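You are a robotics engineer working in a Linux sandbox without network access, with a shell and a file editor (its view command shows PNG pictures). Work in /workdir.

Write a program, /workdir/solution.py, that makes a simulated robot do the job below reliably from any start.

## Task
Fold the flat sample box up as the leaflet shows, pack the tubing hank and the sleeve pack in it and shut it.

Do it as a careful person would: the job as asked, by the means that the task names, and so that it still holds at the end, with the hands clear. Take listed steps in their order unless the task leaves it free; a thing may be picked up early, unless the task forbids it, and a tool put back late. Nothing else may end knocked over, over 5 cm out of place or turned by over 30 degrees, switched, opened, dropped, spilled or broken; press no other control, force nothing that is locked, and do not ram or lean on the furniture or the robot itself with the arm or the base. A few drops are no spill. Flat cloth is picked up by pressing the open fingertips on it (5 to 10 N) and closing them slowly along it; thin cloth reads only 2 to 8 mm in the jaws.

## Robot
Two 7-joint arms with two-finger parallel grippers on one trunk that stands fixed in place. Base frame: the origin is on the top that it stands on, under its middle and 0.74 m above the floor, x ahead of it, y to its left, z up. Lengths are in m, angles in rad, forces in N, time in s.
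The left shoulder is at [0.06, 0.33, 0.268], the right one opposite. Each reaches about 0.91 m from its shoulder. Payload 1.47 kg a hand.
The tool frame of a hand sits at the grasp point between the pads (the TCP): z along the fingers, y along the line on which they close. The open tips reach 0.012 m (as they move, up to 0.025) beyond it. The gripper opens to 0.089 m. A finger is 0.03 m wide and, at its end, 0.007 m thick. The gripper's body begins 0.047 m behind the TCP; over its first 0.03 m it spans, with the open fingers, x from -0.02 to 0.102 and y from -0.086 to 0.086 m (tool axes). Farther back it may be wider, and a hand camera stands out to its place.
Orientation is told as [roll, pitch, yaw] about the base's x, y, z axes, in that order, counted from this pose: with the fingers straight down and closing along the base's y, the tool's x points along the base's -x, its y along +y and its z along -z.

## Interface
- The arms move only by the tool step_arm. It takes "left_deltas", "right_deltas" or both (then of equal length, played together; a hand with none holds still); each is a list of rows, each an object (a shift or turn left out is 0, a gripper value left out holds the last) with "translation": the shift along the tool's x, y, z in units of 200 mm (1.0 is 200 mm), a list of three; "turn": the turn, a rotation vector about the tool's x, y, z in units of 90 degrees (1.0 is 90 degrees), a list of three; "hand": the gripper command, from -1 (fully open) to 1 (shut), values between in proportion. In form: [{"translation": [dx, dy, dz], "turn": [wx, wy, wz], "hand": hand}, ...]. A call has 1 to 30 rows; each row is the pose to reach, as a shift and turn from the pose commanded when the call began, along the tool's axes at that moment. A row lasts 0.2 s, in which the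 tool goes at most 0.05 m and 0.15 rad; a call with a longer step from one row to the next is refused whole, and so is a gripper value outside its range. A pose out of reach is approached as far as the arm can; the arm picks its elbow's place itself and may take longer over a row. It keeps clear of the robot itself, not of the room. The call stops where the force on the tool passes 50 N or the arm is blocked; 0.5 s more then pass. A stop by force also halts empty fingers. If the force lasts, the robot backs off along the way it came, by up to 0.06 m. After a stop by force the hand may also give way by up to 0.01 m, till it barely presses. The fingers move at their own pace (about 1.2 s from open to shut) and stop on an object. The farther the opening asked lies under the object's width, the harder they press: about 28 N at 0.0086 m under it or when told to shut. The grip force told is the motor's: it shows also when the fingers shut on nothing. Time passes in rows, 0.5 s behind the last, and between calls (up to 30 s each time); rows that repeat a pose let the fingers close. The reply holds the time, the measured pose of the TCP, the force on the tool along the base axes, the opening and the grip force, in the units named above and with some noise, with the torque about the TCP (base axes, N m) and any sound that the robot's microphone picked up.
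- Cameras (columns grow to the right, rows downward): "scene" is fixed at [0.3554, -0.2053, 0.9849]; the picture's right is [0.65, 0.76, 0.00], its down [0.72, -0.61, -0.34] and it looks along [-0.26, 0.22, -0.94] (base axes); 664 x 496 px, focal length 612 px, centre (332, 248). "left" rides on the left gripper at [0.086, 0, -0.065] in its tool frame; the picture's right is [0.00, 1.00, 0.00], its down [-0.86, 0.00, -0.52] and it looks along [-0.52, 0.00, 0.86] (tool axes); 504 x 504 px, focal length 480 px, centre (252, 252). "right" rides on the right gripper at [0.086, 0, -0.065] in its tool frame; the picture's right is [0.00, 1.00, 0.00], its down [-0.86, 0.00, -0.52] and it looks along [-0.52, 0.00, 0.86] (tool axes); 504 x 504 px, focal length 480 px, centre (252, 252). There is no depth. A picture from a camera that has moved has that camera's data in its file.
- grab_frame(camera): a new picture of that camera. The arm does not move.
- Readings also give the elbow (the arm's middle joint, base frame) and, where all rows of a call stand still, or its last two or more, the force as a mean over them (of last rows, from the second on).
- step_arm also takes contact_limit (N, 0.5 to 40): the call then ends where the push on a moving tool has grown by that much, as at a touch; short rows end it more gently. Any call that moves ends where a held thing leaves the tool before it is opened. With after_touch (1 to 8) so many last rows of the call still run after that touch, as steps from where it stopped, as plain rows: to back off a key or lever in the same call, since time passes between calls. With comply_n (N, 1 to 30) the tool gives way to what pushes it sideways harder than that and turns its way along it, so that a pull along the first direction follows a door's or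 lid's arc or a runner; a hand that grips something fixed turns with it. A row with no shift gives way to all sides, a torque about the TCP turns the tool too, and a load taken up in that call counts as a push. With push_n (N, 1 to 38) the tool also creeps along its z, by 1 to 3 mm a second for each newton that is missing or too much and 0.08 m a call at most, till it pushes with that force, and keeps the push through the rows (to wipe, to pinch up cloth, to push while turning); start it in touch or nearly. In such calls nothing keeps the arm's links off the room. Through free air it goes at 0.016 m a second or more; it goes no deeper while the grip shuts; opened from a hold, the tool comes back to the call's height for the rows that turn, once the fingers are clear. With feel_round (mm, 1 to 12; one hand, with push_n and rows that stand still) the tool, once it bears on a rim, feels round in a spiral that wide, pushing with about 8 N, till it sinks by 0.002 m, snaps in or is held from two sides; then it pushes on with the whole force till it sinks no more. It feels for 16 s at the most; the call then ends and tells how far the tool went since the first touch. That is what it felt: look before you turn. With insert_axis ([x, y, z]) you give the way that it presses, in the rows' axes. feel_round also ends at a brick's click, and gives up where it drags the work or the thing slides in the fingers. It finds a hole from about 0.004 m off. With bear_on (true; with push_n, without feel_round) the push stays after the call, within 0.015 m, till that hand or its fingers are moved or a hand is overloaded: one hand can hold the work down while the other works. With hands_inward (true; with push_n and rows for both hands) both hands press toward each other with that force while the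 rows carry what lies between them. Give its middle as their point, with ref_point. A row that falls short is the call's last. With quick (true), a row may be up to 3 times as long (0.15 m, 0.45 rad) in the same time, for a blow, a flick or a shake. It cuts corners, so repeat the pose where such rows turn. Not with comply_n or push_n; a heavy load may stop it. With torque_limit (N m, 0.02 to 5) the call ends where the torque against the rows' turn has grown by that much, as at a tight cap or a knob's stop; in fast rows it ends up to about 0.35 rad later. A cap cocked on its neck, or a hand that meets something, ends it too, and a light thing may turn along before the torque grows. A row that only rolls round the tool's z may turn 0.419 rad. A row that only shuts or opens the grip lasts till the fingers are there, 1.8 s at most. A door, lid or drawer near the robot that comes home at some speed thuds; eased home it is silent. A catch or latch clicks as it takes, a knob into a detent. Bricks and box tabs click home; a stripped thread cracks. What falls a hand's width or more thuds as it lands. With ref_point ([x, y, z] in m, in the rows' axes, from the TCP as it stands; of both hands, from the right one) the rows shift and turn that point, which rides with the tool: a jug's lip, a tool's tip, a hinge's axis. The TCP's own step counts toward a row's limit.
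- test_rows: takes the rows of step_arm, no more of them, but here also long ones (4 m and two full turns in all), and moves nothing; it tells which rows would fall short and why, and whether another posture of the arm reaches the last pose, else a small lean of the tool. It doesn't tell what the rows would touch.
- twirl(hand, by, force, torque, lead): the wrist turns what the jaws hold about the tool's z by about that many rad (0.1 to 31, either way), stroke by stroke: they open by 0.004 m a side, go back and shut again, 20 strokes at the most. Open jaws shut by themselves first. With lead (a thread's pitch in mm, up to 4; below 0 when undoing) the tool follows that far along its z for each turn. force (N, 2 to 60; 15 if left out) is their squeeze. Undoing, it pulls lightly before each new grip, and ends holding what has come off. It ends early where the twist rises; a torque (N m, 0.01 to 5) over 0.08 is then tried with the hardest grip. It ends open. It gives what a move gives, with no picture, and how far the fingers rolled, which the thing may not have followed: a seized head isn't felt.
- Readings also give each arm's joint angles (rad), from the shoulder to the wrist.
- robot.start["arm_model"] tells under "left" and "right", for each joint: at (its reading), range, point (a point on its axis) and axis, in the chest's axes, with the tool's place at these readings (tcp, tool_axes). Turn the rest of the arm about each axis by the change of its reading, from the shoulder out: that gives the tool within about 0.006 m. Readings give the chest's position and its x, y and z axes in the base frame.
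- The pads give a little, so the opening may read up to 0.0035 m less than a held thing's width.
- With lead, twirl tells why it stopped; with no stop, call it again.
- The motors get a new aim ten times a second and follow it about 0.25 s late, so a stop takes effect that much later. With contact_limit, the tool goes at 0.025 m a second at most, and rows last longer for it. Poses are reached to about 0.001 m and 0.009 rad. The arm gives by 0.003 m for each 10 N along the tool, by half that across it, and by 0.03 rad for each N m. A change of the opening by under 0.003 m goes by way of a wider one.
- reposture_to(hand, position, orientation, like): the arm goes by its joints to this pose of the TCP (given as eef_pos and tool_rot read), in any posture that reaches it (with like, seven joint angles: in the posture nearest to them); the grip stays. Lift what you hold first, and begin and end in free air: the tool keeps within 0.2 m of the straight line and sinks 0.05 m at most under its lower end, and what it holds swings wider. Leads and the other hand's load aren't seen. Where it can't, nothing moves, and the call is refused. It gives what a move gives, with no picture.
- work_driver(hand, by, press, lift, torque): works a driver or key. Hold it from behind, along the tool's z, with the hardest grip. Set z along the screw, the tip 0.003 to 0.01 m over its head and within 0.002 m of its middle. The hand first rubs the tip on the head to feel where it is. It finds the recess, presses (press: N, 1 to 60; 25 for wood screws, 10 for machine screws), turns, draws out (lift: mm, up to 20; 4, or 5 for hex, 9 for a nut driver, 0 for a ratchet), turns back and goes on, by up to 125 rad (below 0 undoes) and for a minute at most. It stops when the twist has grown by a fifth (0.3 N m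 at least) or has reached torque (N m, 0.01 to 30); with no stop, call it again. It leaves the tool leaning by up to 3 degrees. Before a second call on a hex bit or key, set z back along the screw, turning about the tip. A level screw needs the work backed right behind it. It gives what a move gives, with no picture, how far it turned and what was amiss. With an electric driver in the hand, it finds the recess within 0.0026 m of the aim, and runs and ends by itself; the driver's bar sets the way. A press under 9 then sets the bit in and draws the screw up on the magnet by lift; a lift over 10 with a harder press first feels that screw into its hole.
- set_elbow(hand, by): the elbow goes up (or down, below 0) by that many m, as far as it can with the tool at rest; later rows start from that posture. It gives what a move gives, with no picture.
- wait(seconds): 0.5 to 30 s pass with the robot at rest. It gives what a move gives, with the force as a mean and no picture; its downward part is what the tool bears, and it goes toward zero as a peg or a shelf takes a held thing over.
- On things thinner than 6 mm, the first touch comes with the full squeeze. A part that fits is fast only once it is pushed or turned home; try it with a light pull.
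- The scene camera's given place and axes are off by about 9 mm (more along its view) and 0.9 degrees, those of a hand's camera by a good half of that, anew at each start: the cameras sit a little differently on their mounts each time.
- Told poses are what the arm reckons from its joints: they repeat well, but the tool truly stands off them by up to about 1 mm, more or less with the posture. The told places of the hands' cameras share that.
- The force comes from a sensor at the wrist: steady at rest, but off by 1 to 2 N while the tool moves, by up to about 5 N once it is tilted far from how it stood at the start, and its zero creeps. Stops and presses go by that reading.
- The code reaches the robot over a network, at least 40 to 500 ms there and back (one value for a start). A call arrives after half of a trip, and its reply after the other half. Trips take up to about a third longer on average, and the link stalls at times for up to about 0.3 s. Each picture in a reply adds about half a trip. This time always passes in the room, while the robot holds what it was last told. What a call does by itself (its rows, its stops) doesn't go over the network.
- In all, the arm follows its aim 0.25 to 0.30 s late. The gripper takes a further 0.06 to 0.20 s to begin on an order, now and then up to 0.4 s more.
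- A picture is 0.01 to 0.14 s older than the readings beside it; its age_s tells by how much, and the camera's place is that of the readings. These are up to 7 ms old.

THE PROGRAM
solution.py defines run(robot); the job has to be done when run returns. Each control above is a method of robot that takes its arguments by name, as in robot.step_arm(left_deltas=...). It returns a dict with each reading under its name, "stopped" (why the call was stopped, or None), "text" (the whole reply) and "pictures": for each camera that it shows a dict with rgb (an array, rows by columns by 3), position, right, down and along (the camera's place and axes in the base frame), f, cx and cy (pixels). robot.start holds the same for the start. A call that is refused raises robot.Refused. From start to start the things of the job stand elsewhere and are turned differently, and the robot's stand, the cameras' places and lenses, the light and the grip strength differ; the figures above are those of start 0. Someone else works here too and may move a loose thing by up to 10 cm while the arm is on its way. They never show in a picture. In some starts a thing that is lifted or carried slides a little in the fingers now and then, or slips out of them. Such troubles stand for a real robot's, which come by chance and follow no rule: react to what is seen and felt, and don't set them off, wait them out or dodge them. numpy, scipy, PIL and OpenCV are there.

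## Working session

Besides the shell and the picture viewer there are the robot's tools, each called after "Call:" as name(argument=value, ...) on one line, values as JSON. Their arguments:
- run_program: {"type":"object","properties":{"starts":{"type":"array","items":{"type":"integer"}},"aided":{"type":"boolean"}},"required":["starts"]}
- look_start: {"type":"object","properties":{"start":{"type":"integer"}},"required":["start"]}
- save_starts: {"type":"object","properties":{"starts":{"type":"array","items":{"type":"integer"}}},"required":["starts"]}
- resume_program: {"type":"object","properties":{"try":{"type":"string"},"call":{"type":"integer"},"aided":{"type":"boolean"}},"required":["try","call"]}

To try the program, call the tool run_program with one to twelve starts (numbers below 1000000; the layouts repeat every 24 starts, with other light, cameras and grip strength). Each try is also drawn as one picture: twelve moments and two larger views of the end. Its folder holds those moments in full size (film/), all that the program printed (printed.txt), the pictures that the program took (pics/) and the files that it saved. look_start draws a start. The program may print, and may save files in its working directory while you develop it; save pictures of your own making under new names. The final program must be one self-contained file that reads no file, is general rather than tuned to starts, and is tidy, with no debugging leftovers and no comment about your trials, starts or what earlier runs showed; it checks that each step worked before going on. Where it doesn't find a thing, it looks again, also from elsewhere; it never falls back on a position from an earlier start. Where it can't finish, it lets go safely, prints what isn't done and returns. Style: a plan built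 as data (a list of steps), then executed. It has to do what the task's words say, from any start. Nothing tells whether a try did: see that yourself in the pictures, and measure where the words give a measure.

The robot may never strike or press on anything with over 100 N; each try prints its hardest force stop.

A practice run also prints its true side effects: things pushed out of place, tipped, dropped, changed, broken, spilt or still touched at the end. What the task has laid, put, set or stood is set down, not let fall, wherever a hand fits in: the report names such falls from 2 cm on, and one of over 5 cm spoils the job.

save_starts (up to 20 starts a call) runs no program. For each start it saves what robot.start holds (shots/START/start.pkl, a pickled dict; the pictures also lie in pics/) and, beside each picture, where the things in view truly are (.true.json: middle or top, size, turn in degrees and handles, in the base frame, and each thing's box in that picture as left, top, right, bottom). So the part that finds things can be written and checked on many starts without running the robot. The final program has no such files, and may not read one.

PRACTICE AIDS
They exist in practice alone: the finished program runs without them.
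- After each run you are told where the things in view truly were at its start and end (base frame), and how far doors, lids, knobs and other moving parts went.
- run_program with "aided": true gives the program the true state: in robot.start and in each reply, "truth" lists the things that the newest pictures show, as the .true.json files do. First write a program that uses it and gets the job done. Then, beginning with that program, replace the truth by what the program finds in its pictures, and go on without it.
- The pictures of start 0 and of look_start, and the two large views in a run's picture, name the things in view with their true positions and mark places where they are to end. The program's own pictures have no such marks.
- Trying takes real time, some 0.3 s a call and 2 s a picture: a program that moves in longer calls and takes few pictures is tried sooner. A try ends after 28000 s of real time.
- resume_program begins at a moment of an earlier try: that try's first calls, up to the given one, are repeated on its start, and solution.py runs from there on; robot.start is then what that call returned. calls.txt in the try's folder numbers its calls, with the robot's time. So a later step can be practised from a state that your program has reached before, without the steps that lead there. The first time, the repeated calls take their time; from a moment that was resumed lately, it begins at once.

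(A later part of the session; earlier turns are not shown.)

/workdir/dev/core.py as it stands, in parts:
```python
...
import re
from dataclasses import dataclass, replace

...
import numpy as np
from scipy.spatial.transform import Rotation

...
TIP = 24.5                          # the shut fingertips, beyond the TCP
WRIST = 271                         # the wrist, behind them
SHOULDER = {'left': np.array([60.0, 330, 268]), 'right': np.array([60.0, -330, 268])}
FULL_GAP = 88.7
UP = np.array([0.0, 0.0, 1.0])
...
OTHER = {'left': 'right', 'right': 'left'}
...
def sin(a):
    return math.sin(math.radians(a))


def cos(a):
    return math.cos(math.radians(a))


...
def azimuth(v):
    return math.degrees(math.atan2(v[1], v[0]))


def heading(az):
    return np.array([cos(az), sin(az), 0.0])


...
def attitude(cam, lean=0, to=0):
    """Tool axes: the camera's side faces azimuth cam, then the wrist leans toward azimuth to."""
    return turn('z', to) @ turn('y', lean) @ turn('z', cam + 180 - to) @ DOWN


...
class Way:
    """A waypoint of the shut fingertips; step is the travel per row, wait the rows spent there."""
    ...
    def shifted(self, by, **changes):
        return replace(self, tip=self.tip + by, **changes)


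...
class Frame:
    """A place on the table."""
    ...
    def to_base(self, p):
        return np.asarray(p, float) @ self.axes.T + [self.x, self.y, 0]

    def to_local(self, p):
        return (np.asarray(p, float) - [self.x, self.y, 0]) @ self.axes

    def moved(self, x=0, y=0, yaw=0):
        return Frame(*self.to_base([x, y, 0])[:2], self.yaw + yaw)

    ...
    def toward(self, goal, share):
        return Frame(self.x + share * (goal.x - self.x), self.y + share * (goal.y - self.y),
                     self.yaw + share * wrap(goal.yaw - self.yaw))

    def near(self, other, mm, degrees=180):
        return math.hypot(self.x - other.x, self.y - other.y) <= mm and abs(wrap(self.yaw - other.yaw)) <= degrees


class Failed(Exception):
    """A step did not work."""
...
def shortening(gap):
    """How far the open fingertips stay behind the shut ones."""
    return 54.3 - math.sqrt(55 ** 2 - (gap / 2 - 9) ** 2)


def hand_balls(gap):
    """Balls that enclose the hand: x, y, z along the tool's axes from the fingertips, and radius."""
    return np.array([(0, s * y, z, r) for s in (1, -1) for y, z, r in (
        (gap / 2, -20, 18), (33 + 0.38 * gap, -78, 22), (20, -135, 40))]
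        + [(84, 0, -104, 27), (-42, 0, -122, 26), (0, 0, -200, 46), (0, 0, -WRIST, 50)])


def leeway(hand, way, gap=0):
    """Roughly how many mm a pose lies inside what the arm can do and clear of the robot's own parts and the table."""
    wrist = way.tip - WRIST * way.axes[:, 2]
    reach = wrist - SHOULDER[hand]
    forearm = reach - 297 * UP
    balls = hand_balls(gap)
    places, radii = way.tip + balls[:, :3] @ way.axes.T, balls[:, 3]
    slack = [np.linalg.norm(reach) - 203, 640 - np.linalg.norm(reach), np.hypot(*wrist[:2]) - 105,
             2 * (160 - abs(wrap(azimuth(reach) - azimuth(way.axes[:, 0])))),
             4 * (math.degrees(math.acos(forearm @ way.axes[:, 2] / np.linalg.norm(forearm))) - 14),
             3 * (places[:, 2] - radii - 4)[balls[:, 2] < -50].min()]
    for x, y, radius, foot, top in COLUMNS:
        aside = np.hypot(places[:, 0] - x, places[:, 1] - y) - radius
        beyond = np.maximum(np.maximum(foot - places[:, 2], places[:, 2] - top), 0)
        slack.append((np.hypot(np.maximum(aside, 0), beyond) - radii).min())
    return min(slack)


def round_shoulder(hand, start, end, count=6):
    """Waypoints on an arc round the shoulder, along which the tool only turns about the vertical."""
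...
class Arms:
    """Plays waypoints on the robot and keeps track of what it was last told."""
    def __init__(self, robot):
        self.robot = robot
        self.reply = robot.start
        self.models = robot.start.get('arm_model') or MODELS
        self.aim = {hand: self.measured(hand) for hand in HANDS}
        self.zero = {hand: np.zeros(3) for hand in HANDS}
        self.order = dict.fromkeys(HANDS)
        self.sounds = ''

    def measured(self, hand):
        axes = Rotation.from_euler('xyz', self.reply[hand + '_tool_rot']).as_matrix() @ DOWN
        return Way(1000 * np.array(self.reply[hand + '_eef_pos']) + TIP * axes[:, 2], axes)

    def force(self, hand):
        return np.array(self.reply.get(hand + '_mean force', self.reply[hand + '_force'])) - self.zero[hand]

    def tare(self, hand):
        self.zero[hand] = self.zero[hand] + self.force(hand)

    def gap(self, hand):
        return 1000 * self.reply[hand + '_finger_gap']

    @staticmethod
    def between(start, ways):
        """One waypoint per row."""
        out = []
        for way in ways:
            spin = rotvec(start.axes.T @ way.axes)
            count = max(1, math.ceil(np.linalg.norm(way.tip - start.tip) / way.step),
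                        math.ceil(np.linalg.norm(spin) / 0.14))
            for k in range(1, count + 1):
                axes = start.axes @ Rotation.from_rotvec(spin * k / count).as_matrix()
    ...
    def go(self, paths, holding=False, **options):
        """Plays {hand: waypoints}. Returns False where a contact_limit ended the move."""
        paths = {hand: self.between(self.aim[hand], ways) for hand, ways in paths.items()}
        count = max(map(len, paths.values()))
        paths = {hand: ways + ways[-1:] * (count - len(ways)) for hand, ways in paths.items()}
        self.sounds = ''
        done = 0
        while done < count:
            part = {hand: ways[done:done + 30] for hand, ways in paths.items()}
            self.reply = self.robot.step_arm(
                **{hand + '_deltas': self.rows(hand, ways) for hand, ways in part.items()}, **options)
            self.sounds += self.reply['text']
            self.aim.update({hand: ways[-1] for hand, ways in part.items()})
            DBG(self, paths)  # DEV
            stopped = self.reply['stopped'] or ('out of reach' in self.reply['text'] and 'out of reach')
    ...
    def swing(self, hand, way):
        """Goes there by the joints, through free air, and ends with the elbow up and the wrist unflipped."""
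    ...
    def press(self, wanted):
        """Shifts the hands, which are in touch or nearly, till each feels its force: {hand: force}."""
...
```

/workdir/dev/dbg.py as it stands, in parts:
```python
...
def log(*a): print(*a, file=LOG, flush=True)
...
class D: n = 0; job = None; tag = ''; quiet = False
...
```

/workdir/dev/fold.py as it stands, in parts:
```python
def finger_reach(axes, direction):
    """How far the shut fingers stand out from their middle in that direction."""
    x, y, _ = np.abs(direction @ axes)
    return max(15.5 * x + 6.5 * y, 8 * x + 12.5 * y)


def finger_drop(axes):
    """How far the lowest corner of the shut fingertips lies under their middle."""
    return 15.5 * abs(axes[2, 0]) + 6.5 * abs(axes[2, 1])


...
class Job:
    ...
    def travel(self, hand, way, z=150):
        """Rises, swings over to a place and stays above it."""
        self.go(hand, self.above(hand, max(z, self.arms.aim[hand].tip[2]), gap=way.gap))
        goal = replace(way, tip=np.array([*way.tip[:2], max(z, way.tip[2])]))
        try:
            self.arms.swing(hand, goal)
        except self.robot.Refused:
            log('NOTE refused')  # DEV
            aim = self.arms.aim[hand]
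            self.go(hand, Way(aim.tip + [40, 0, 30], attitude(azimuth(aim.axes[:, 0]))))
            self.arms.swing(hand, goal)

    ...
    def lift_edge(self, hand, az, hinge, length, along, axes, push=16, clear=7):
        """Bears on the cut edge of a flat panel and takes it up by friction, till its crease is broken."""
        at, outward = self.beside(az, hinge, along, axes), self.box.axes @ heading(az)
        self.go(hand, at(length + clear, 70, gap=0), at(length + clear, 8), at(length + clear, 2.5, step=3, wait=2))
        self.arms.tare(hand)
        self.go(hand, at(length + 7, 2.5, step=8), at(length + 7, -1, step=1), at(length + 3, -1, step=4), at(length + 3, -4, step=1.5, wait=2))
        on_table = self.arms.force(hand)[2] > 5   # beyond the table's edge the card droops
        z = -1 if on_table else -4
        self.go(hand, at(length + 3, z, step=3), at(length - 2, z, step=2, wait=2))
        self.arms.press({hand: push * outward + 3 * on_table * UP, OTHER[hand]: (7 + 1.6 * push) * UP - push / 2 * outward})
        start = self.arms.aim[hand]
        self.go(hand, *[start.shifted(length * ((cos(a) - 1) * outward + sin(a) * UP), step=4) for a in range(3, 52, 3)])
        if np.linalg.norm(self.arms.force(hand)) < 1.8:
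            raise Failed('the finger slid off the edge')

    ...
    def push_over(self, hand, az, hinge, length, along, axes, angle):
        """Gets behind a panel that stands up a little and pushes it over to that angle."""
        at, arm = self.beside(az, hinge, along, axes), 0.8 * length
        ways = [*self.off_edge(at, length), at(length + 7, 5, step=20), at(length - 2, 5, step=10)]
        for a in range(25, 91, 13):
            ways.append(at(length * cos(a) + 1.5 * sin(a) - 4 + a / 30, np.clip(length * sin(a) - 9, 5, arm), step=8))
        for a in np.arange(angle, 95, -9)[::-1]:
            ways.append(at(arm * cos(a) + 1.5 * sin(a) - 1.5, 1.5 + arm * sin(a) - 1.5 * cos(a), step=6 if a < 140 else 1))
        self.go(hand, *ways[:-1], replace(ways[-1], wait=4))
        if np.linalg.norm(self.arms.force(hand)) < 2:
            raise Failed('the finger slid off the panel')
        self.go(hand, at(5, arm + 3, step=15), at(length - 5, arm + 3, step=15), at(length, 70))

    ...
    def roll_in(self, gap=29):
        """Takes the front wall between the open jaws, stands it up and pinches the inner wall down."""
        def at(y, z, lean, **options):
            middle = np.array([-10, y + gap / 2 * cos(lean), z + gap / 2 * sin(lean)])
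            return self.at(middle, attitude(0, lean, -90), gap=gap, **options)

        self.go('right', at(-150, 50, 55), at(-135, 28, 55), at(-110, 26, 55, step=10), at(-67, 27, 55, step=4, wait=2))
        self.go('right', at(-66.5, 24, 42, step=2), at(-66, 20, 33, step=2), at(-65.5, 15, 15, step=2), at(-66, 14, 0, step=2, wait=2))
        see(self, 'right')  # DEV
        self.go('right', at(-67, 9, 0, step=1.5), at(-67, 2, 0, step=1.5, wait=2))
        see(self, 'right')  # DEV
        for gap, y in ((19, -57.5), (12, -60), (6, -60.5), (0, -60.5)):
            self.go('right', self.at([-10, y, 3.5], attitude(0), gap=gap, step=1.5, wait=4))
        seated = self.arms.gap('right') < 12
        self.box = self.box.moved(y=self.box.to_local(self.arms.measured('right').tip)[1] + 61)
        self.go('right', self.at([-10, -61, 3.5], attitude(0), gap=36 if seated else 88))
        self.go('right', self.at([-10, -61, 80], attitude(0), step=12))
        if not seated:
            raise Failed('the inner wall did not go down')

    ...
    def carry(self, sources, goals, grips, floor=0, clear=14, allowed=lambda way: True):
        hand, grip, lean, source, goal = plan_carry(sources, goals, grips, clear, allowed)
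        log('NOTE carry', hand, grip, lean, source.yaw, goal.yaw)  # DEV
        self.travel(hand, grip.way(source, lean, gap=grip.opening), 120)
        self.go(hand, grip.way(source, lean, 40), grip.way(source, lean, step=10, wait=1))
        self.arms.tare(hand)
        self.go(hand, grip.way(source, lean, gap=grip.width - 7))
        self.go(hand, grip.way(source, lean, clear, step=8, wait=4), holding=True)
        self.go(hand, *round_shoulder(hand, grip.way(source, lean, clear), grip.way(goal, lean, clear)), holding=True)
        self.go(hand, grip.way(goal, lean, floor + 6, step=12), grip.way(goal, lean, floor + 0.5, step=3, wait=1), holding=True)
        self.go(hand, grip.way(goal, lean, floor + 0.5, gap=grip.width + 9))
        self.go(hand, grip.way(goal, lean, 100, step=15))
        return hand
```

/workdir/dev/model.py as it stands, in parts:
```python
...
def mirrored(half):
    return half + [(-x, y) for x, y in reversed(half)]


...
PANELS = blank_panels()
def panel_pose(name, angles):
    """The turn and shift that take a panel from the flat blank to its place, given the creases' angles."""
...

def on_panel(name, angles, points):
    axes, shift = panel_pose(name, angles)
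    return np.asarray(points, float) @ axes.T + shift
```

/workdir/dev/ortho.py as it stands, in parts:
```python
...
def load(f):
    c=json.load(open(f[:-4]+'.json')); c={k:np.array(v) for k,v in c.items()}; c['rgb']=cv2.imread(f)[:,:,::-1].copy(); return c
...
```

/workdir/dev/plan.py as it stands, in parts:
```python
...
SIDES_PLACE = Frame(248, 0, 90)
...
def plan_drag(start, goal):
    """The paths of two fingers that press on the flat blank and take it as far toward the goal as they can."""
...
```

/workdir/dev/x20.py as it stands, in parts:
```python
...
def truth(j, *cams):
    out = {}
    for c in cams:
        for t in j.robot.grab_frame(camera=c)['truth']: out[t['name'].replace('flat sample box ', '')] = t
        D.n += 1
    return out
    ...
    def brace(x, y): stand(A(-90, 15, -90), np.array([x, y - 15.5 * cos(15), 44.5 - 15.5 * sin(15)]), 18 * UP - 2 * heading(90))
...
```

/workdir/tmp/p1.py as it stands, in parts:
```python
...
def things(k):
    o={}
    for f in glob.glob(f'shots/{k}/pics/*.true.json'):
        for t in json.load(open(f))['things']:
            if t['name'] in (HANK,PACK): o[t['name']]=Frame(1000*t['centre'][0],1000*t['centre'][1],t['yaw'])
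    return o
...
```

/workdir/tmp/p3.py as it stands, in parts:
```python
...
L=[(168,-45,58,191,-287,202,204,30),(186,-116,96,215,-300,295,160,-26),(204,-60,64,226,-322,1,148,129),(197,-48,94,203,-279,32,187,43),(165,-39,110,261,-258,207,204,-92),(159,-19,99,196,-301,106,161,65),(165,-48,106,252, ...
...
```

```bash
cd /workdir && cat dev/chk.py && cat dev/last.sh dev/sum.sh && ls runs | tail -20 && cat shots/17/pics/*scene.true.json | python3 -c "
import json,sys
d=json.load(sys.stdin)
for t in d['things']: print(t)
" | cut -c1-330
```

```text
"""offline clearance + IK checks"""
import sys, pickle; sys.path.insert(0, '/workdir/dev')
exec(open('/workdir/dev/core.py').read()); exec(open('/workdir/dev/model.py').read())
from kin import Kin
np.set_printoptions(precision=1, suppress=True)
def tip_len(gap):
    s = (gap / 2 - 44.46 + 35.465) / 55
    return 55 * math.sqrt(1 - s * s) + 59.098 + 61.5 - 149.8
def hand_boxes(gap=0):
    g = gap / 2; d = tip_len(0) - tip_len(gap); B = []
    for s in (1, -1):
        def y(a, b): return sorted((s * a, s * b))
        B += [('pad', (-15.5, 15.5), y(g, g + 6.5), (d, d + 40)), ('stem', (-8, 8), y(g, g + 12.5), (d + 8, d + 40))]
        for k in range(4): B.append(('widen', (-10, 10), y(g + 4 * k, g + 12.5 + 4.4 * (k + .5)), (d + 40 + 4.5 * k, d + 44.5 + 4.5 * k)))
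        B.append(('knuckle', (-17, 17), y(0, 52 + g * .77), (58 + d, 100)))
    B += [('body', (-20, 20), (-53, 53), (68, 102)), ('body2', (-37, 37), (-53, 53), (100, 175)), ('cam', (35, 102), (-22, 22), (84, 125)),
          ('blackbox', (-58, -35), (-20, 20), (100, 147)), ('wrist', (-45, 45), (-45, 45), (175, 300))]
    return [(n, np.array([x[0], yy[0], -h[1]]), np.array([x[1], yy[1], -h[0]])) for n, x, yy, h in B]
def hand_points(way, gap=0):
    P = []; N = []
    for n, lo, hi in hand_boxes(gap):
        ax = [np.linspace(lo[i], hi[i], max(2, int((hi[i] - lo[i]) / 5) + 1)) for i in range(3)]
        G = np.stack(np.meshgrid(*ax, indexing='ij'), -1).reshape(-1, 3)
        G = G[((G == lo) | (G == hi)).any(1)]; P.append(G); N += [n] * len(G)
    return np.concatenate(P) @ way.axes.T + way.tip, np.array(N)
def poly_dist(P, poly):
    A = np.array(poly, float); Bv = np.roll(A, -1, 0) - A
    D = P[:, None] - A; t = np.clip((D * Bv).sum(-1) / (Bv * Bv).sum(-1), 0, 1)
    d = np.linalg.norm(D - t[..., None] * Bv, axis=-1).min(1)
    c = Bv[:, 0] * D[..., 1] - Bv[:, 1] * D[..., 0]
    return np.where((c >= 0).all(1) | (c <= 0).all(1), 0, d)
def vs_box(way, angles, gap=0, thr=10):
    P, N = hand_points(way, gap); out = {}
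    for name in PANELS:
        R, t = panel_pose(name, angles); L = (P - t) @ R
        d = np.hypot(poly_dist(L[:, :2], PANELS[name][3]), np.maximum(np.abs(L[:, 2] - 1.5) - 1.5, 0))
        if d.min() < thr: out[name] = f'{d.min():.1f}{N[d.argmin()]}'
    if P[:, 2].min() < thr: out['table'] = f'{P[:, 2].min():.1f}{N[P[:, 2].argmin()]}'
    return out
def vs_hand(a, b, ga=0, gb=0):
    P, N = hand_points(a, ga); L = (P - b.tip) @ b.axes; best = (1e9,)
    for n, lo, hi in hand_boxes(gb):
        d = np.linalg.norm(np.maximum(np.maximum(lo - L, L - hi), 0), axis=1)
        best = min(best, (round(float(d.min()), 1), str(N[d.argmin()]), n))
    return best
START = pickle.load(open('/workdir/shots/0/start.pkl', 'rb')); KIN = {h: Kin(START, h) for h in HANDS}
def ik(h, way, q=None, iters=200, null=0.05):
    k = KIN[h]; p = (way.tip - TIP * way.axes[:, 2]) / 1000; mid = k.lim.mean(1); half = (k.lim[:, 1] - k.lim[:, 0]) / 2
    seeds = [q] if q is not None else [np.array([a, -0.7, b, 2.4, 0, 1.3, c]) for a in (-.5, .8) for b in (0, .8) for c in (-2, 0, 2)]
    best = None
    for q in seeds:
        q = np.array(q, float)
        for it in range(iters):
            t, R, P, A = k.fk(q); e = np.r_[p - t, 0.3 * rotvec(way.axes @ R.T)]
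            J = np.r_[np.cross(A, t - P).T, 0.3 * A.T]; Ji = J.T @ np.linalg.inv(J @ J.T + 1e-4 * np.eye(6))
            dq = Ji @ e + (np.eye(7) - Ji @ J) @ (-((q - mid) / half) ** 7) * (null if it < iters - 10 else 0)
            q = np.clip(q + dq * min(1, 0.3 / (np.abs(dq).max() + 1e-9)), k.lim[:, 0], k.lim[:, 1])
        m = np.degrees(np.minimum(q - k.lim[:, 0], k.lim[:, 1] - q)); ok = np.linalg.norm(e) < 1e-3
        if best is None or (ok, m.min()) > best[0]: best = ((ok, m.min()), q, int(m.argmin()) + 1, P[3])
    return best
def W(tip, *att): return Way(np.array(tip, float), attitude(*att))
def reach(h, box, way):
    (ok, m), q, j, el = ik(h, box.way(way.tip, way.axes), iters=60)
    return f"{'ok' if ok else 'NO'} margin {m:.0f} j{j} q{np.round(np.degrees(q)).astype(int)}"
#!/bin/bash
# last.sh [from-line] : logs of the newest run (all its starts)
n=$(ls /workdir/runs | tail -1 | cut -c1-3)
for d in /workdir/runs/${n}_*; do echo $d; tail -n +${1:-1} $d/log.txt | cut -c1-${2:-210}; done; date
#!/bin/bash
# sum.sh [first call] : SEE lines (changes only) and events of the newest run
python3 - "$@" <<'P'
import sys,glob,re,os
first=int(sys.argv[1]) if len(sys.argv)>1 else 0
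n=sorted(os.listdir('/workdir/runs'))[-1][:3]
for d in sorted(glob.glob(f'/workdir/runs/{n}_*')):
    print(d[-12:]); last={}; L=open(d+'/log.txt').read().split('\n'); out=[]
    for l in L:
        m=re.match(r'#(\d+)',l); show=not m or int(m.group(1))>=first
        if ' SEE ' in l:
            kv=dict(re.findall(r'(\w+)=(-?\d+)',l)); ch=' '.join(f'{k}{v}' for k,v in kv.items() if abs(int(v)-int(last.get(k,0)))>1)
            last.update({k:v for k,v in kv.items() if abs(int(v)-int(last.get(k,0)))>1})
            b=re.search(r'box=\(\[(.*?), (.*?), (.*?)\], (.*?), (.*?)\)',l)
            off=b and (abs(float(b[1]))>1 or abs(float(b[2]))>1 or abs(float(b[4]))>1 or float(b[5])>1)
            if show and (ch or off): out.append(l.split()[0]+' '+ch+(f' box({float(b[1]):.0f},{float(b[2]):.0f},{b[4]},t{b[5]})' if off else ''))
        elif show and re.search('heard|reach|limit|blocked|NOTE',l): out.append(l.split()[0]+' '+re.search('(heard|out of reach|passed its|blocked|NOTE).{0,110}|$',l)[0])
    print(' | '.join(out)); print('  last:',L[-2][:170])
P
date
071_start11
071_start13
071_start15
071_start2
071_start20
071_start3
071_start5
071_start9
072_start0
072_start1
072_start14
072_start15
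072_start4
072_start5
072_start6
072_start7
073_start15
073_start2
073_start3
073_start9
{'name': 'flat sample box', 'centre': [0.126, 0.09, 0.002], 'size': [0.163, 0.128, 0.003], 'yaw': -87.0, 'tilt': 0, 'foot_top_z': [0.0, 0.003], 'box': [269, 201, 353, 270]}
{'name': 'tubing hank', 'centre': [0.228, 0.33, 0.009], 'size': [0.084, 0.084, 0.017], 'yaw': -44.0, 'tilt': 0, 'foot_top_z': [0.0, 0.017], 'box': [242, 138, 273, 170]}
{'name': 'flat sample box inside', 'top': [0.128, 0.09, 0.003], 'size': [0.136, 0.091], 'yaw': -87.0}
{'name': 'sleeve pack', 'centre': [0.039, -0.151, 0.013], 'size': [0.07, 0.04, 0.025], 'yaw': 166.0, 'tilt': 0, 'foot_top_z': [0.0, 0.025], 'box': [357, 307, 391, 340]}
{'name': 'leaflet', 'centre': [0.514, 0.07, 0.133], 'size': [0.42, 0.193, 0.265], 'yaw': -84.0, 'tilt': 0, 'foot_top_z': [0.0, 0.265], 'box': [314, 0, 507, 190]}
{'name': 'flat sample box lid flap', 'centre': [0.362, 0.101, 0.002], 'handles': [[0.37, 0.102, 0.002]], 'moves': 'turns', 'axis': [0.05, -1.0, 0.0], 'pivot': [0.347, 0.101, 0.002], 'now': 0.0, 'shut_open': [90.0, 0.0], 'box': [333, 145, 384, 180]}
{'name': 'flat sample box right lid wing', 'centre': [0.295, 0.007, 0.002], 'handles': [[0.304, -0.002, 0.002]], 'moves': 'turns', 'axis': [-1.0, -0.05, 0.0], 'pivot': [0.292, 0.021, 0.002], 'now': 0.0, 'shut_open': [90.0, 0.0], 'box': [361, 184, 390, 219]}
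{'name': 'flat sample box lid', 'centre': [0.288, 0.098, 0.002], 'moves': 'turns', 'axis': [0.05, -1.0, 0.0], 'pivot': [0.229, 0.095, 0.002], 'now': -0.0, 'shut_open': [90.0, 0.0], 'box': [307, 152, 383, 219]}
{'name': 'flat sample box left lid wing', 'centre': [0.286, 0.189, 0.002], 'handles': [[0.294, 0.198, 0.002]], 'moves': 'turns', 'axis': [1.0, 0.05, 0.0], 'pivot': [0.285, 0.175, 0.002], 'now': 0.0, 'shut_open': [90.0, 0.0], 'box': [305, 151, 330, 186]}
{'name': 'flat sample box back wall', 'centre': [0.21, 0.094, 0.002], 'moves': 'turns', 'axis': [0.05, -1.0, 0.0], 'pivot': [0.19, 0.093, 0.002], 'now': -0.0, 'shut_open': [90.0, 0.0], 'box': [297, 188, 361, 233]}
{'name': 'flat sample box right back ear', 'centre': [0.214, -0.007, 0.002], 'handles': [[0.23, -0.002, 0.002]], 'moves': 'turns', 'axis': [0.05, -1.0, 0.0], 'pivot': [0.192, -0.009, 0.002], 'now': 0.0, 'shut_open': [90.0, 0.0], 'box': [353, 220, 371, 242]}
{'name': 'flat sample box left back ear', 'centre': [0.204, 0.195, 0.002], 'handles': [[0.221, 0.187, 0.002]], 'moves': 'turns', 'axis': [0.05, -1.0, 0.0], 'pivot': [0.182, 0.194, 0.002], 'now': 0.0, 'shut_open': [90.0, 0.0], 'box': [284, 181, 305, 201]}
{'name': 'flat sample box right side', 'centre': [0.131, -0.011, 0.002], 'moves': 'turns', 'axis': [-1.0, -0.05, 0.0], 'pivot': [0.13, 0.008, 0.002], 'now': 0.0, 'shut_open': [90.0, 0.0], 'box': [331, 235, 366, 285]}
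{'name': 'flat sample box left side', 'centre': [0.121, 0.191, 0.002], 'moves': 'turns', 'axis': [1.0, 0.05, 0.0], 'pivot': [0.122, 0.171, 0.002], 'now': 0.0, 'shut_open': [90.0, 0.0], 'box': [257, 194, 296, 242]}
```

View /workdir/shots/17/pics/000_scene.png

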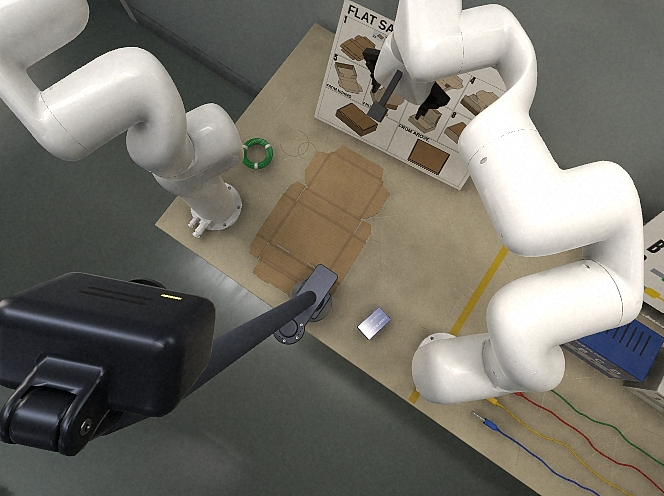

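```bash
cd /workdir && cat > tmp/p4.py <<'E'
exec(open('/workdir/tmp/p3.py').read().split("if __name__")[0])
PRESS_POINTS = [(s * x, y, 3) for s in (1, -1) for x, y in (
    (101, -85), (101, -35), (101, 0), (101, 35), (101, 83), (91, 172), (45, -128), (40, 236), (55, -83), (55, 130), (55, 195))]
for i in (17,18):
    b=Frame(*L[i][:3])
    for k in range(10):
        if b.near(SIDES_PLACE,1,1): break
        try: P,e=plan_drag(b,SIDES_PLACE)
        except Failed: print('FAIL',b); break
        print(i,b.to_local(P['left'][0].tip),b.to_local(P['right'][0].tip),P['left'][0].tip,P['right'][0].tip,'->',round(e.x),round(e.y),round(e.yaw)); b=e
E
python3 tmp/p4.py; grep -h "heard" runs/072_*/log.txt runs/071_*/log.txt | sed 's/.*\(#[0-9]*\).*\(heard.*\)/\1 \2/' | cut -c1-70 | head -40
```

```text
17 [-91. 172.   3.] [101.  35.   3.] [293.  189.9   3. ] [166.2  -9.    3. ] -> 134 63 -66
17 [-55. 195.   3.] [101. -35.   3.] [289. 193.   3.] [143.3 -43.7   3. ] -> 145 41 -47
17 [ 55. 130.   3.] [101. -85.   3.] [277.9  89.1   3. ] [151.8 -91.    3. ] -> 185 3 -2
17 [ 55. 130.   3.] [-55. -83.   3.] [244.1 131.1   3. ] [127.3 -78.3   3. ] -> 232 -8 53
17 [101.  83.   3.] [-101.   -0.    3.] [226.3 122.8   3. ] [172.  -88.7   3. ] -> 248 0 90
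18 [-101.   35.    3.] [101.  83.   3.] [193.7 149.6   3. ] [223.9 -55.8   3. ] -> 167 70 -139
18 [-101.  -35.    3.] [ 91. 172.   3.] [220.1 162.8   3. ] [ 212.2 -119.4    3. ] -> 192 72 -172
18 [101. -35.   3.] [-55. 195.   3.] [86.8 91.4  3. ] [ 274.8 -113.3    3. ] -> 236 39 -231
18 [101.   0.   3.] [-101.   83.    3.] [171.9 117.4   3. ] [235.9 -91.4   3. ] -> 248 0 -270
#129 heard: click, click
#129 heard: click, click
#128 heard: click, click
#128 heard: click, click
#127 heard: click, click
#128 heard: click, click
#130 heard: click, click
#127 heard: click, click
#262 heard: thud, thud
#129 heard: click, click
#127 heard: click, click
#128 heard: click, click
#264 heard: thud, thud
#128 heard: click, click
#140 heard: click, click
```

```bash
cd /workdir && cp dev/fold.py dev/fold_old2.py && cp dev/plan.py dev/plan_old.py && python3 - <<'E'
import re
s=open('dev/core.py').read()
old=s[s.index('def hand_balls(gap):'):s.index('def leeway(')]
new='''def hand_balls(way, gap):
    """The middles and radii of balls that enclose the hand."""
    balls = np.array([(x, s * y, z, r) for s in (1, -1) for x, y, z, r in (
        *[(x, gap / 2 + 4, z, 9) for x in (-8, 8) for z in (-8, -24)],
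        (0, gap / 2 + 8, -44, 17), (0, 33 + 0.38 * gap, -78, 22), (0, 20, -135, 40))]
        + [(84, 0, -104, 27), (-42, 0, -122, 26), (0, 0, -200, 46), (0, 0, -WRIST, 50)])
    return way.tip + balls[:, :3] @ way.axes.T, balls[:, 3]


'''
s=s.replace(old,new)
s=s.replace('''    balls = hand_balls(gap)
    places, radii = way.tip + balls[:, :3] @ way.axes.T, balls[:, 3]
''','''    places, radii = hand_balls(way, gap)
''').replace("[balls[:, 2] < -50].min()","[radii > 20].min()")
s=s.replace("""        self.sounds = ''
        done = 0""","""        done = 0""")
open('dev/core.py','w').write(s)

s=open('dev/model.py').read()
s=s[:s.index('def on_panel(')]+'''def on_panel(name, angles, points):
    axes, shift = panel_pose(name, angles)
    return np.asarray(points, float) @ axes.T + shift


def prism(outline, foot, top):
    return np.array([(x, y, z) for z in (foot, top) for x, y in outline], float)


def spread(outline, z, spacing=10):
    """Points all over a convex outline, at that height."""
    corners = np.array(outline, float)
    rim = np.concatenate([np.linspace(a, b, int(math.dist(a, b) / spacing) + 1, endpoint=False)
                          for a, b in zip(corners, np.roll(corners, -1, 0))])
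    grid = [p for p in itertools.product(*[np.arange(low + spacing, high, spacing) for low, high in zip(rim.min(0), rim.max(0))])
            if cv2.pointPolygonTest(corners.astype(np.float32), p, True) > spacing / 2]
    return np.array([(x, y, z) for x, y in (*rim, *grid)])


PANEL_POINTS = {name: spread(panel[3], 1.5) for name, panel in PANELS.items()}


def box_points(angles):
    return np.concatenate([on_panel(name, angles, points) for name, points in PANEL_POINTS.items()])
'''
open('dev/model.py','w').write(s)
E
cat > dev/plan.py <<'E'


# ---------------------------------------------------------------- the things to pack

@dataclass(frozen=True)
class Grip:
    """How a thing is taken, in its own frame: where, with the camera's side toward which azimuth, and its width there."""
    x: float
    y: float
    cam: float
    width: float
    opening: float
    askew: float = 0   # by this much the closing jaws turn it

    def way(self, place, lean, z=0, **options):
        axes = attitude(self.cam + self.askew, lean, self.cam + self.askew)
        return place.way([self.x, self.y, z + 2 + finger_drop(axes)], axes, **options)


@dataclass(frozen=True, eq=False)
class Thing:
    name: str
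    outline: list
    height: float
    radius: float
    alike: int          # it looks the same when turned by that much
    grips: list
    awkward_grips: list

    def turned(self, place):
        return [place.moved(yaw=a) for a in range(0, 360, self.alike)]


HANK = Thing('tubing hank', [(42 * cos(a), 42 * sin(a)) for a in range(0, 360, 15)], 17, 42, 20,
             [Grip(0, 30.5, cam, 22, 37) for cam in (0, 180)], [])
PACK = Thing('sleeve pack', mirrored([(35, -20), (35, 20)]), 25, 40, 180,
             [Grip(0, 0, cam, 40, 64) for cam in (0, 180)] + [Grip(0, 0, cam, 70, 88) for cam in (90, -90)],
             [Grip(x, 0, cam, 40, 80, askew) for cam in (0, 180) for x in (-18, 0, 18) for askew in (-24, 0, 24)])
THINGS = (HANK, PACK)


# ---------------------------------------------------------------- choosing how to reach

TABLE_REACH = 303                    # nothing is pressed or set down farther ahead than this
SIDES_PLACE = Frame(248, 0, 90)      # where the box lies while its sides, its front and its lid are worked on
FRONT_PLACE = Frame(240, -5, 38)
LID_PLACE = Frame(222, -60, 0)
SPARE_PLACES = [Frame(x, s * y, 90) for x, y in ((255, 300), (170, 285)) for s in (1, -1)]
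BLANK_MIDDLE = 45                    # along the box's y
PRESS_POINTS = [(s * x, y, 3) for s in (1, -1) for x, y in (
    (101, -85), (101, -35), (101, 0), (101, 35), (101, 83), (45, -128), (55, -83), (55, 130), (55, 195), (91, 172), (40, 236))]


def finger_reach(axes, direction):
    """How far the shut fingers stand out from their middle in that direction."""
    x, y, _ = np.abs(direction @ axes)
    return max(15.5 * x + 6.5 * y, 8 * x + 12.5 * y)


def finger_drop(axes):
    """How far the lowest corner of the shut fingertips lies under their middle."""
    return 15.5 * abs(axes[2, 0]) + 6.5 * abs(axes[2, 1])


def blank_between(start, goal, share):
    """A place of the box as it turns about the blank's middle on the way to the goal."""
    return start.moved(y=BLANK_MIDDLE).toward(goal.moved(y=BLANK_MIDDLE), share).moved(y=-BLANK_MIDDLE)


def plan_drag(start, goal):
    """The paths of two fingers that press on the flat blank and take it as far toward the goal as they can, and its place then."""
    def path(point, share, count):
        places = [blank_between(start, goal, t) for t in np.linspace(0, share, count)]
        return [Way(place.to_base(point), attitude(place.yaw - places[count // 2].yaw)) for place in places]

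    for share in (1, 0.8, 0.6, 0.45, 0.33, 0.25, 0.18, 0.12):
        paths = {point: path(point, share, 7) for point in PRESS_POINTS}
        room = {(hand, point): min(min(leeway(hand, way), TABLE_REACH - way.tip[0], 30) for way in paths[point])
                for hand in HANDS for point in PRESS_POINTS}
        pairs = [(min(room['left', a], room['right', b]) + math.dist(a, b) / 5, a, b)
                 for a, b in itertools.permutations(PRESS_POINTS, 2)
                 if min(room['left', a], room['right', b]) > 8 and math.dist(a, b) > 190
                 and all(one.tip[1] - other.tip[1] > 155 for one, other in zip(paths[a], paths[b]))]
        if pairs:
            points = dict(zip(HANDS, max(pairs)[1:]))
            length = max(6 * math.dist(paths[point][0].tip, paths[point][1].tip) for point in points.values())
            return {hand: path(point, share, int(length / 4) + 2) for hand, point in points.items()}, blank_between(start, goal, share)
    raise Failed('the hands cannot reach the blank')


def work_area(start, angles, goal):
    """The floor plan of what the box sweeps over on its way to the goal and as it is folded, as a polygon."""
    flat, shares = box_points({}), np.linspace(0, 1, 12)
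    points = [blank_between(start, goal, t).to_base(box_points(angles)) for t in shares]
    points += [SIDES_PLACE.toward(FRONT_PLACE, t).to_base(flat) for t in shares]
    points += [FRONT_PLACE.toward(LID_PLACE, t).to_base(flat[flat[:, 1] > -65]) for t in shares]
    points.append(LID_PLACE.to_base([(-45, 275, 0), (5, 275, 0), (-150, 185, 0), (150, 185, 0)]))   # the fingers at the flaps
    return cv2.convexHull(np.concatenate(points)[:, :2].astype(np.float32))


def in_area(area, thing, place):
    return cv2.pointPolygonTest(area, (place.x, place.y), True) > -thing.radius - 8


def plan_carry(sources, goals, grips, obstacles):
    """The hand, grip, lean, source, goal and height of the carry that leaves the arm the most leeway, or None."""
    def free(way, gap):
        places, radii = hand_balls(way, gap)
        return (obstacles.query(places)[0] > radii + 1).all()

    def height(source, goal):
        line = np.linspace([source.x, source.y], [goal.x, goal.y], 12)
        passed = np.linalg.norm(obstacles.data[:, None, :2] - line, axis=2).min(1) < 95
        return obstacles.data[passed, 2].max(initial=-5) + 22

    best, heights = (-math.inf, None), {goal: height(sources[0], goal) for goal in goals}
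    for hand, lean, grip, source in itertools.product(HANDS, (0, 10, 20, 28, 34, -15, -30), grips, sources):
        start = grip.way(source, lean)
        cost = abs(lean) / 2 + abs(grip.askew) / 3 + abs(grip.x) / 3 + 20 * (SHOULDER[hand][1] * source.y < 0)
        if 30 - cost <= best[0]:
            continue
        first = min(leeway(hand, start, grip.opening), leeway(hand, start.shifted(70 * UP), grip.opening), 30)
        if first <= 0 or first - cost <= best[0] or not free(start, grip.opening):
            continue
        for goal, clear in heights.items():
            end = replace(grip, askew=0).way(goal, lean)
            arc = round_shoulder(hand, start.shifted(clear * UP), end.shifted(clear * UP))
            least = min(first, *[leeway(hand, way, grip.width) for way in (*arc, end)])
            if least > 0 and least - cost > best[0] and free(end.shifted(3 * UP), grip.width + 9):
                best = (least - cost, (hand, grip, lean, source, goal, clear))
    return best[1]


def viewpoint(x, y, az, distance=420):
    """The pose from which a hand's camera looks down at that spot from azimuth az."""
    axes = attitude(az, 2, az)
    eye = np.array([x, y, 0]) + distance * (sin(33) * heading(az) + cos(33) * UP)
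    return Way(eye - axes @ [86, 0, -65 - TIP], axes)


def both_ways(x, y, az):
    return {'left': viewpoint(x, y, az), 'right': viewpoint(x, -y, -az)}


AT_BOX = both_ways(215, 0, 65)
ASIDE = both_ways(175, 250, 10)
FARTHER_OUT = both_ways(230, 330, -10)
ACROSS = [{hand: way} for az in (-45, 10) for hand, way in both_ways(215, 0, az).items()]
E
cat > dev/job.py <<'E'


# ---------------------------------------------------------------- the job

@dataclass(frozen=True)
class Hold:
    """Shut fingers that hold the box down at a point of it, pushing a little toward azimuth brace."""
    hand: str
    x: float
    y: float
    axes: np.ndarray
    brace: float
    z: float = 3

    def tip(self, above=0):
        return [self.x, self.y, self.z + finger_drop(self.axes) + above]


@dataclass(frozen=True)
class Crease:
    """A crease at distance hinge toward azimuth az, its panel's length, and where along it and how turned the fingers work."""
    panel: str
    hand: str
    az: float
    hinge: float
    length: float
    along: float
    twist: float


@dataclass(frozen=True)
class Step:
    """What to do, where the box must lie for it, and the angles of the creases that show that it worked."""
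    name: str
    act: object
    args: tuple = ()
    place: Frame = None
    angles: dict = field(default_factory=dict)


HANDLES = {'inner wall': ('right', -10, -60.5, 0), 'left side': ('right', -81.5, 0, -90), 'right side': ('left', 81.5, 0, -90)}
CLOSING = [   # back wall, lid, the rear fingertip's distance from the lid's crease, the tool's lean, mm per row, rows to wait
    *[(back, 0, 92, 0, 12, 0) for back in range(17, 89, 6)], *[(89, lid, 95, 0, 10, 0) for lid in range(2, 36, 6)],
    *[(89, lid, 95, 0, 5, 0) for lid in (40, 45, 50, 55)], (90, 60, 85, -6, 5, 0), (90, 68, 70, -10, 5, 3),
    (90, 69, 55, -6, 3, 4), (90, 69, 43, -3, 3, 4), (90, 76, 41, -3.5, 2, 4), (90, 82, 41, -1.5, 2, 4), (90, 87, 43, 2, 2, 0),
    (90, 86, 62, 3, 4, 2), (90, 87, 95, 3, 5, 0), (90, 91, 95, 3, 1.5, 3)]


class Job:
    def __init__(self, robot):
        self.robot = robot
        self.arms = Arms(robot)
        self.eyes = Eyes(robot, self.arms)
        self.box = None
        self.angles = {name: 0 for name in PANELS if name != 'floor'}
        self.things = {}
        self.packed = set()
        D.job = self  # DEV

    # ---- carrying out a step

    def carry_out(self, step):
        for _ in range(4):
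            if step.place:
                self.prepare(step)
            if self.attempt(step.act, *step.args, expect=step.angles) and self.shows(step.angles):
                return
        raise Failed('four attempts did not do it')

    def attempt(self, act, *args, expect=None):
        """Does one thing, withdraws the hands and looks. Tells whether nothing went amiss."""
        log('ACT', act.__name__, *[getattr(a, 'panel', getattr(a, 'name', '')) for a in args])  # DEV
        worked = True
        try:
            act(self, *args)
        except (Failed, self.robot.Refused) as why:
            print(f'{act.__name__}: {why}')
            log('NOTE', act.__name__, str(why)[:150])  # DEV
            worked = False
        self.withdraw()
        self.look(expect or {})
        return worked

    def shows(self, angles):
        return all(abs(self.angles[name] - angle) < 14 for name, angle in angles.items())

    def prepare(self, step):
        """Gets loose things out of the way and the box to its place."""
        for _ in range(14):
            area = work_area(self.box, self.angles, step.place)
            in_the_way = [thing for thing, place in self.things.items()
                          if thing not in self.packed and thing not in step.args and in_area(area, thing, place)]
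            if in_the_way:
                self.attempt(Job.put_aside, in_the_way[0])
            elif not self.box.near(step.place, 8, 4):
                self.attempt(Job.move_box, step.place)
            else:
                return
        raise Failed('the box could not be brought to where the hands can work on it')

    # ---- moving about and looking

    def go(self, hand, *ways, **options):
        return self.arms.go({hand: list(ways)}, **options)

    def at(self, tip, axes, **options):
        return self.box.way(tip, axes, **options)

    def cruise(self, way):
        """That pose, high enough over the box to swing about."""
        z = max(140, box_points(self.angles)[:, 2].max() + 75, way.tip[2])
        return replace(way, tip=np.array([*way.tip[:2], z]), step=40, wait=0)

    def set_gaps(self, gaps):
        changes = {hand: [replace(self.arms.aim[hand], gap=gap, wait=0)] for hand, gap in gaps.items() if gap != self.arms.order[hand]}
        if changes:
            self.arms.go(changes)

    def travel(self, ways):
        """Swings the hands to these poses, each as soon as the other is out of its way. A hand with none waits aside."""
        waiting = {hand: ways.get(hand, ASIDE[hand]) for hand in sorted(HANDS, key=ways.__contains__)}
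        for attempt in range(4):
            for hand, way in list(waiting.items()):
                aim = self.arms.aim[hand]
                try:
                    if np.linalg.norm(aim.tip - way.tip) > 5 or np.abs(aim.axes - way.axes).max() > 0.05:
                        self.arms.swing(hand, way)
                    del waiting[hand]
                except self.robot.Refused as why:
                    log('NOTE refused', hand, str(why)[:120])  # DEV
                    if attempt:
                        self.go(hand, Way(aim.tip + 40 * heading(20 * np.sign(SHOULDER[hand][1])) + 30 * UP, attitude(azimuth(aim.axes[:, 0]))))
            if not waiting:
                return
        raise Failed('the arms found no way there')

    def approach(self, ways):
        """Brings the hands over their places of work and makes sure that the box still lies as it was seen."""
        self.set_gaps({hand: way.gap for hand, way in ways.items()})
        self.travel({hand: self.cruise(way) for hand, way in ways.items()})
        if not self.eyes.confirms(self.eyes.view(next(iter(ways))), self.box, self.angles):
            raise Failed('the box is no longer where it was seen')

    def lower(self, paths):
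        if not self.arms.go(paths, contact_limit=10):
            raise Failed('the fingers came down on something')

    def withdraw(self):
        """Lets go, takes the strain off fingers that press without dragging the card, and lifts the hands."""
        arms = self.arms
        self.set_gaps({hand: min(arms.gap(hand) + 14, FULL_GAP) for hand in HANDS if arms.holds(hand)})
        eased = {hand: Way(arms.measured(hand).tip + UP, arms.aim[hand].axes, step=4) for hand in HANDS}
        paths = {hand: [way, way.shifted(20 * UP, step=15), self.cruise(way)] for hand, way in eased.items() if way.tip[2] < self.cruise(way).tip[2] - 5}
        if paths:
            arms.go(paths)

    def views(self, ways):
        self.travel(ways)
        self.set_gaps(dict.fromkeys(ways, FULL_GAP))
        return [self.eyes.view(hand) for hand in ways]

    def note_things(self, views):
        for thing in THINGS:
            place = self.eyes.find(views, thing)
            if place:
                self.things[thing] = place

    def survey(self):
        """Finds the blank and the things, and learns from views all round how the cameras sit on the hands."""
        views = self.views(ASIDE)
        for ways in (*ACROSS, AT_BOX):
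            views += self.views(ways)
        self.box = self.eyes.calibrate(views)
        self.note_things(views)
        for thing in set(THINGS) - set(self.things):
            self.seek(thing)

    def look(self, expect):
        views = []
        for ways in (AT_BOX, *ACROSS, ASIDE):
            views += self.views(ways)
            seen = self.box and self.eyes.follow(views, self.box, self.angles, expect)
            if seen:
                self.box, self.angles = seen
                self.note_things(views)
                return
        raise Failed('the box is nowhere to be seen')

    def seek(self, thing):
        side = 'right' if thing in self.things and self.things[thing].y < 0 else 'left'
        for ways in ({side: ASIDE[side]}, AT_BOX, ASIDE, FARTHER_OUT, *ACROSS):
            place = self.eyes.find(self.views(ways), thing)
            if place:
                self.things[thing] = place
                return place
        raise Failed(f'the {thing.name} is nowhere to be seen')

    # ---- moving the box

    def move_box(self, goal):
        walls = [panel for panel in HANDLES if self.angles[panel] > 75]
        if walls:
            self.slide_box(*HANDLES[walls[0]], goal)
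        else:
            self.drag_blank(goal)

    def drag_blank(self, goal):
        paths, end = plan_drag(self.box, goal)
        self.approach({hand: replace(path[0], gap=0) for hand, path in paths.items()})
        self.arms.go({hand: [path[0].shifted(45 * UP)] for hand, path in paths.items()})
        self.lower({hand: [path[0].shifted(4 * UP, wait=2)] for hand, path in paths.items()})
        for hand in HANDS:
            self.arms.tare(hand)
        self.arms.go({hand: [path[0].shifted(-UP, step=2, wait=1)] for hand, path in paths.items()})
        self.arms.press(dict.fromkeys(HANDS, 7 * UP))
        self.box = end
        self.arms.go({hand: [way.shifted(self.arms.aim[hand].tip - path[0].tip) for way in path] for hand, path in paths.items()})

    def slide_box(self, hand, x, y, cam, goal):
        """Pinches a standing wall and slides the box by it."""
        start, axes = self.box, attitude(cam)
        self.approach({hand: self.at([x, y, 14], axes, gap=28)})
        self.go(hand, self.at([x, y, 60], axes))
        self.lower({hand: [self.at([x, y, 14], axes)]})
        self.go(hand, self.at([x, y, 14], axes, gap=0))
        if self.arms.gap(hand) < 1:
            raise Failed('the fingers missed the wall')
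        self.box = goal
        self.go(hand, *[start.toward(goal, t).way([x, y, 14], axes, step=12) for t in np.linspace(0, 1, 10)], holding=True)
        self.go(hand, self.at([x, y, 14], axes, gap=28))

    # ---- folding

    def begin(self, hand, way, hold, newtons=33, brace=8):
        """Brings one hand over its work and holds the box down with the other."""
        self.approach({hand: way, hold.hand: self.at(hold.tip(), hold.axes, gap=0)})
        self.go(hold.hand, self.at(hold.tip(45), hold.axes))
        self.lower({hold.hand: [self.at(hold.tip(4), hold.axes, wait=2)]})
        self.arms.tare(hold.hand)
        self.go(hold.hand, self.at(hold.tip(-3), hold.axes, step=2, wait=1))
        self.arms.press({hold.hand: newtons * UP - brace * heading(self.box.yaw + hold.brace)})

    def beside(self, crease):
        """Gives waypoints by the fingers' distance from the crease and their height over the table."""
        out, axes = heading(crease.az), attitude(crease.az + crease.twist)
        offset = out * (crease.hinge + finger_reach(axes, out)) + heading(crease.az + 90) * crease.along
        return lambda u, z, **options: self.at(offset + out * u + UP * z, axes, gap=0, **options)

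    def lift_edge(self, crease, clear=7, push=16):
        """Bears on the edge of a flat panel and takes it up by friction, till its crease is broken."""
        hand, length, at, outward = crease.hand, crease.length, self.beside(crease), heading(self.box.yaw + crease.az)
        self.go(hand, at(length + clear, 70), at(length + clear, 8), at(length + clear, 2.5, step=3, wait=2))
        self.arms.tare(hand)
        self.go(hand, at(length + 7, 2.5, step=8), at(length + 7, -1, step=1), at(length + 3, -1, step=4), at(length + 3, -4, step=1.5, wait=2))
        on_table = self.arms.force(hand)[2] > 5   # beyond the table's edge the card droops
        z = -1 if on_table else -4
        self.go(hand, at(length + 3, z, step=3), at(length - 2, z, step=2, wait=2))
        self.arms.press({hand: push * outward + 3 * on_table * UP, OTHER[hand]: (7 + 1.6 * push) * UP - push / 2 * outward})
        start = self.arms.aim[hand]
        self.go(hand, *[start.shifted(length * ((cos(a) - 1) * outward + sin(a) * UP), step=4) for a in range(3, 52, 3)])
        if np.linalg.norm(self.arms.force(hand)) < 1.8:
            raise Failed('the finger slid off the edge')

    def get_behind(self, crease, lifted):
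        at, length = self.beside(crease), crease.length
        away = [at(length * cos(50) + 4, length * sin(50) + 3, step=5), at(length + 7, length * sin(50) + 3, step=15)]
        self.go(crease.hand, *(away if lifted else [at(length + 7, 70)]), at(length + 7, 5, step=20))

    def push_over(self, crease, angle):
        """Pushes a panel that stands up a little over to that angle, from where it springs back part of the way."""
        hand, length, at, arm = crease.hand, crease.length, self.beside(crease), 0.8 * crease.length
        ways = [at(length - 2, 5, step=10)]
        for a in range(25, 91, 13):
            ways.append(at(length * cos(a) + 1.5 * sin(a) - 4 + a / 30, np.clip(length * sin(a) - 9, 5, arm), step=8))
        for a in np.arange(angle, 95, -9)[::-1]:
            ways.append(at(arm * cos(a) + 1.5 * sin(a) - 1.5, 1.5 + arm * sin(a) - 1.5 * cos(a), step=6 if a < 140 else 1))
        self.go(hand, *ways[:-1], replace(ways[-1], wait=4))
        if np.linalg.norm(self.arms.force(hand)) < 2:
            raise Failed('the finger slid off the panel')
        self.go(hand, at(5, arm + 3, step=15), at(length - 5, arm + 3, step=15), at(length, 70))

    def fold(self, crease, hold, angle):
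        self.begin(crease.hand, self.beside(crease)(crease.length + 7, 0), hold)
        flat = self.angles[crease.panel] < 15
        if flat:
            self.lift_edge(crease)
        holder = self.arms.aim[hold.hand]
        self.go(hold.hand, holder.shifted((self.arms.measured(hold.hand).tip - holder.tip) / 2, step=3))
        self.get_behind(crease, flat)
        self.push_over(crease, angle)

    def fold_ears(self, side, hold):
        """Sweeps both ears of a standing side round to its inner face, then sets the side upright again."""
        hand, axes = OTHER[hold.hand], attitude(90 - 90 * side)

        def at(end, a, z=5.5, step=15, wait=0):
            normal = np.array([side * cos(a), end * sin(a), 0])
            return self.at(np.array([side * 81.5, end * 60.7, z]) + 28 * np.array([-side * sin(a), end * cos(a), 0])
                           + normal * (1.5 + finger_reach(axes, normal)), axes, step=step, gap=0, wait=wait)

        self.begin(hand, at(1, -62), hold, 17, 4)
        for end in (1, -1):
            self.go(hand, at(end, -62, 65, 40), *[at(end, a) for a in range(-62, 180, 15)], at(end, 180, step=5, wait=3),
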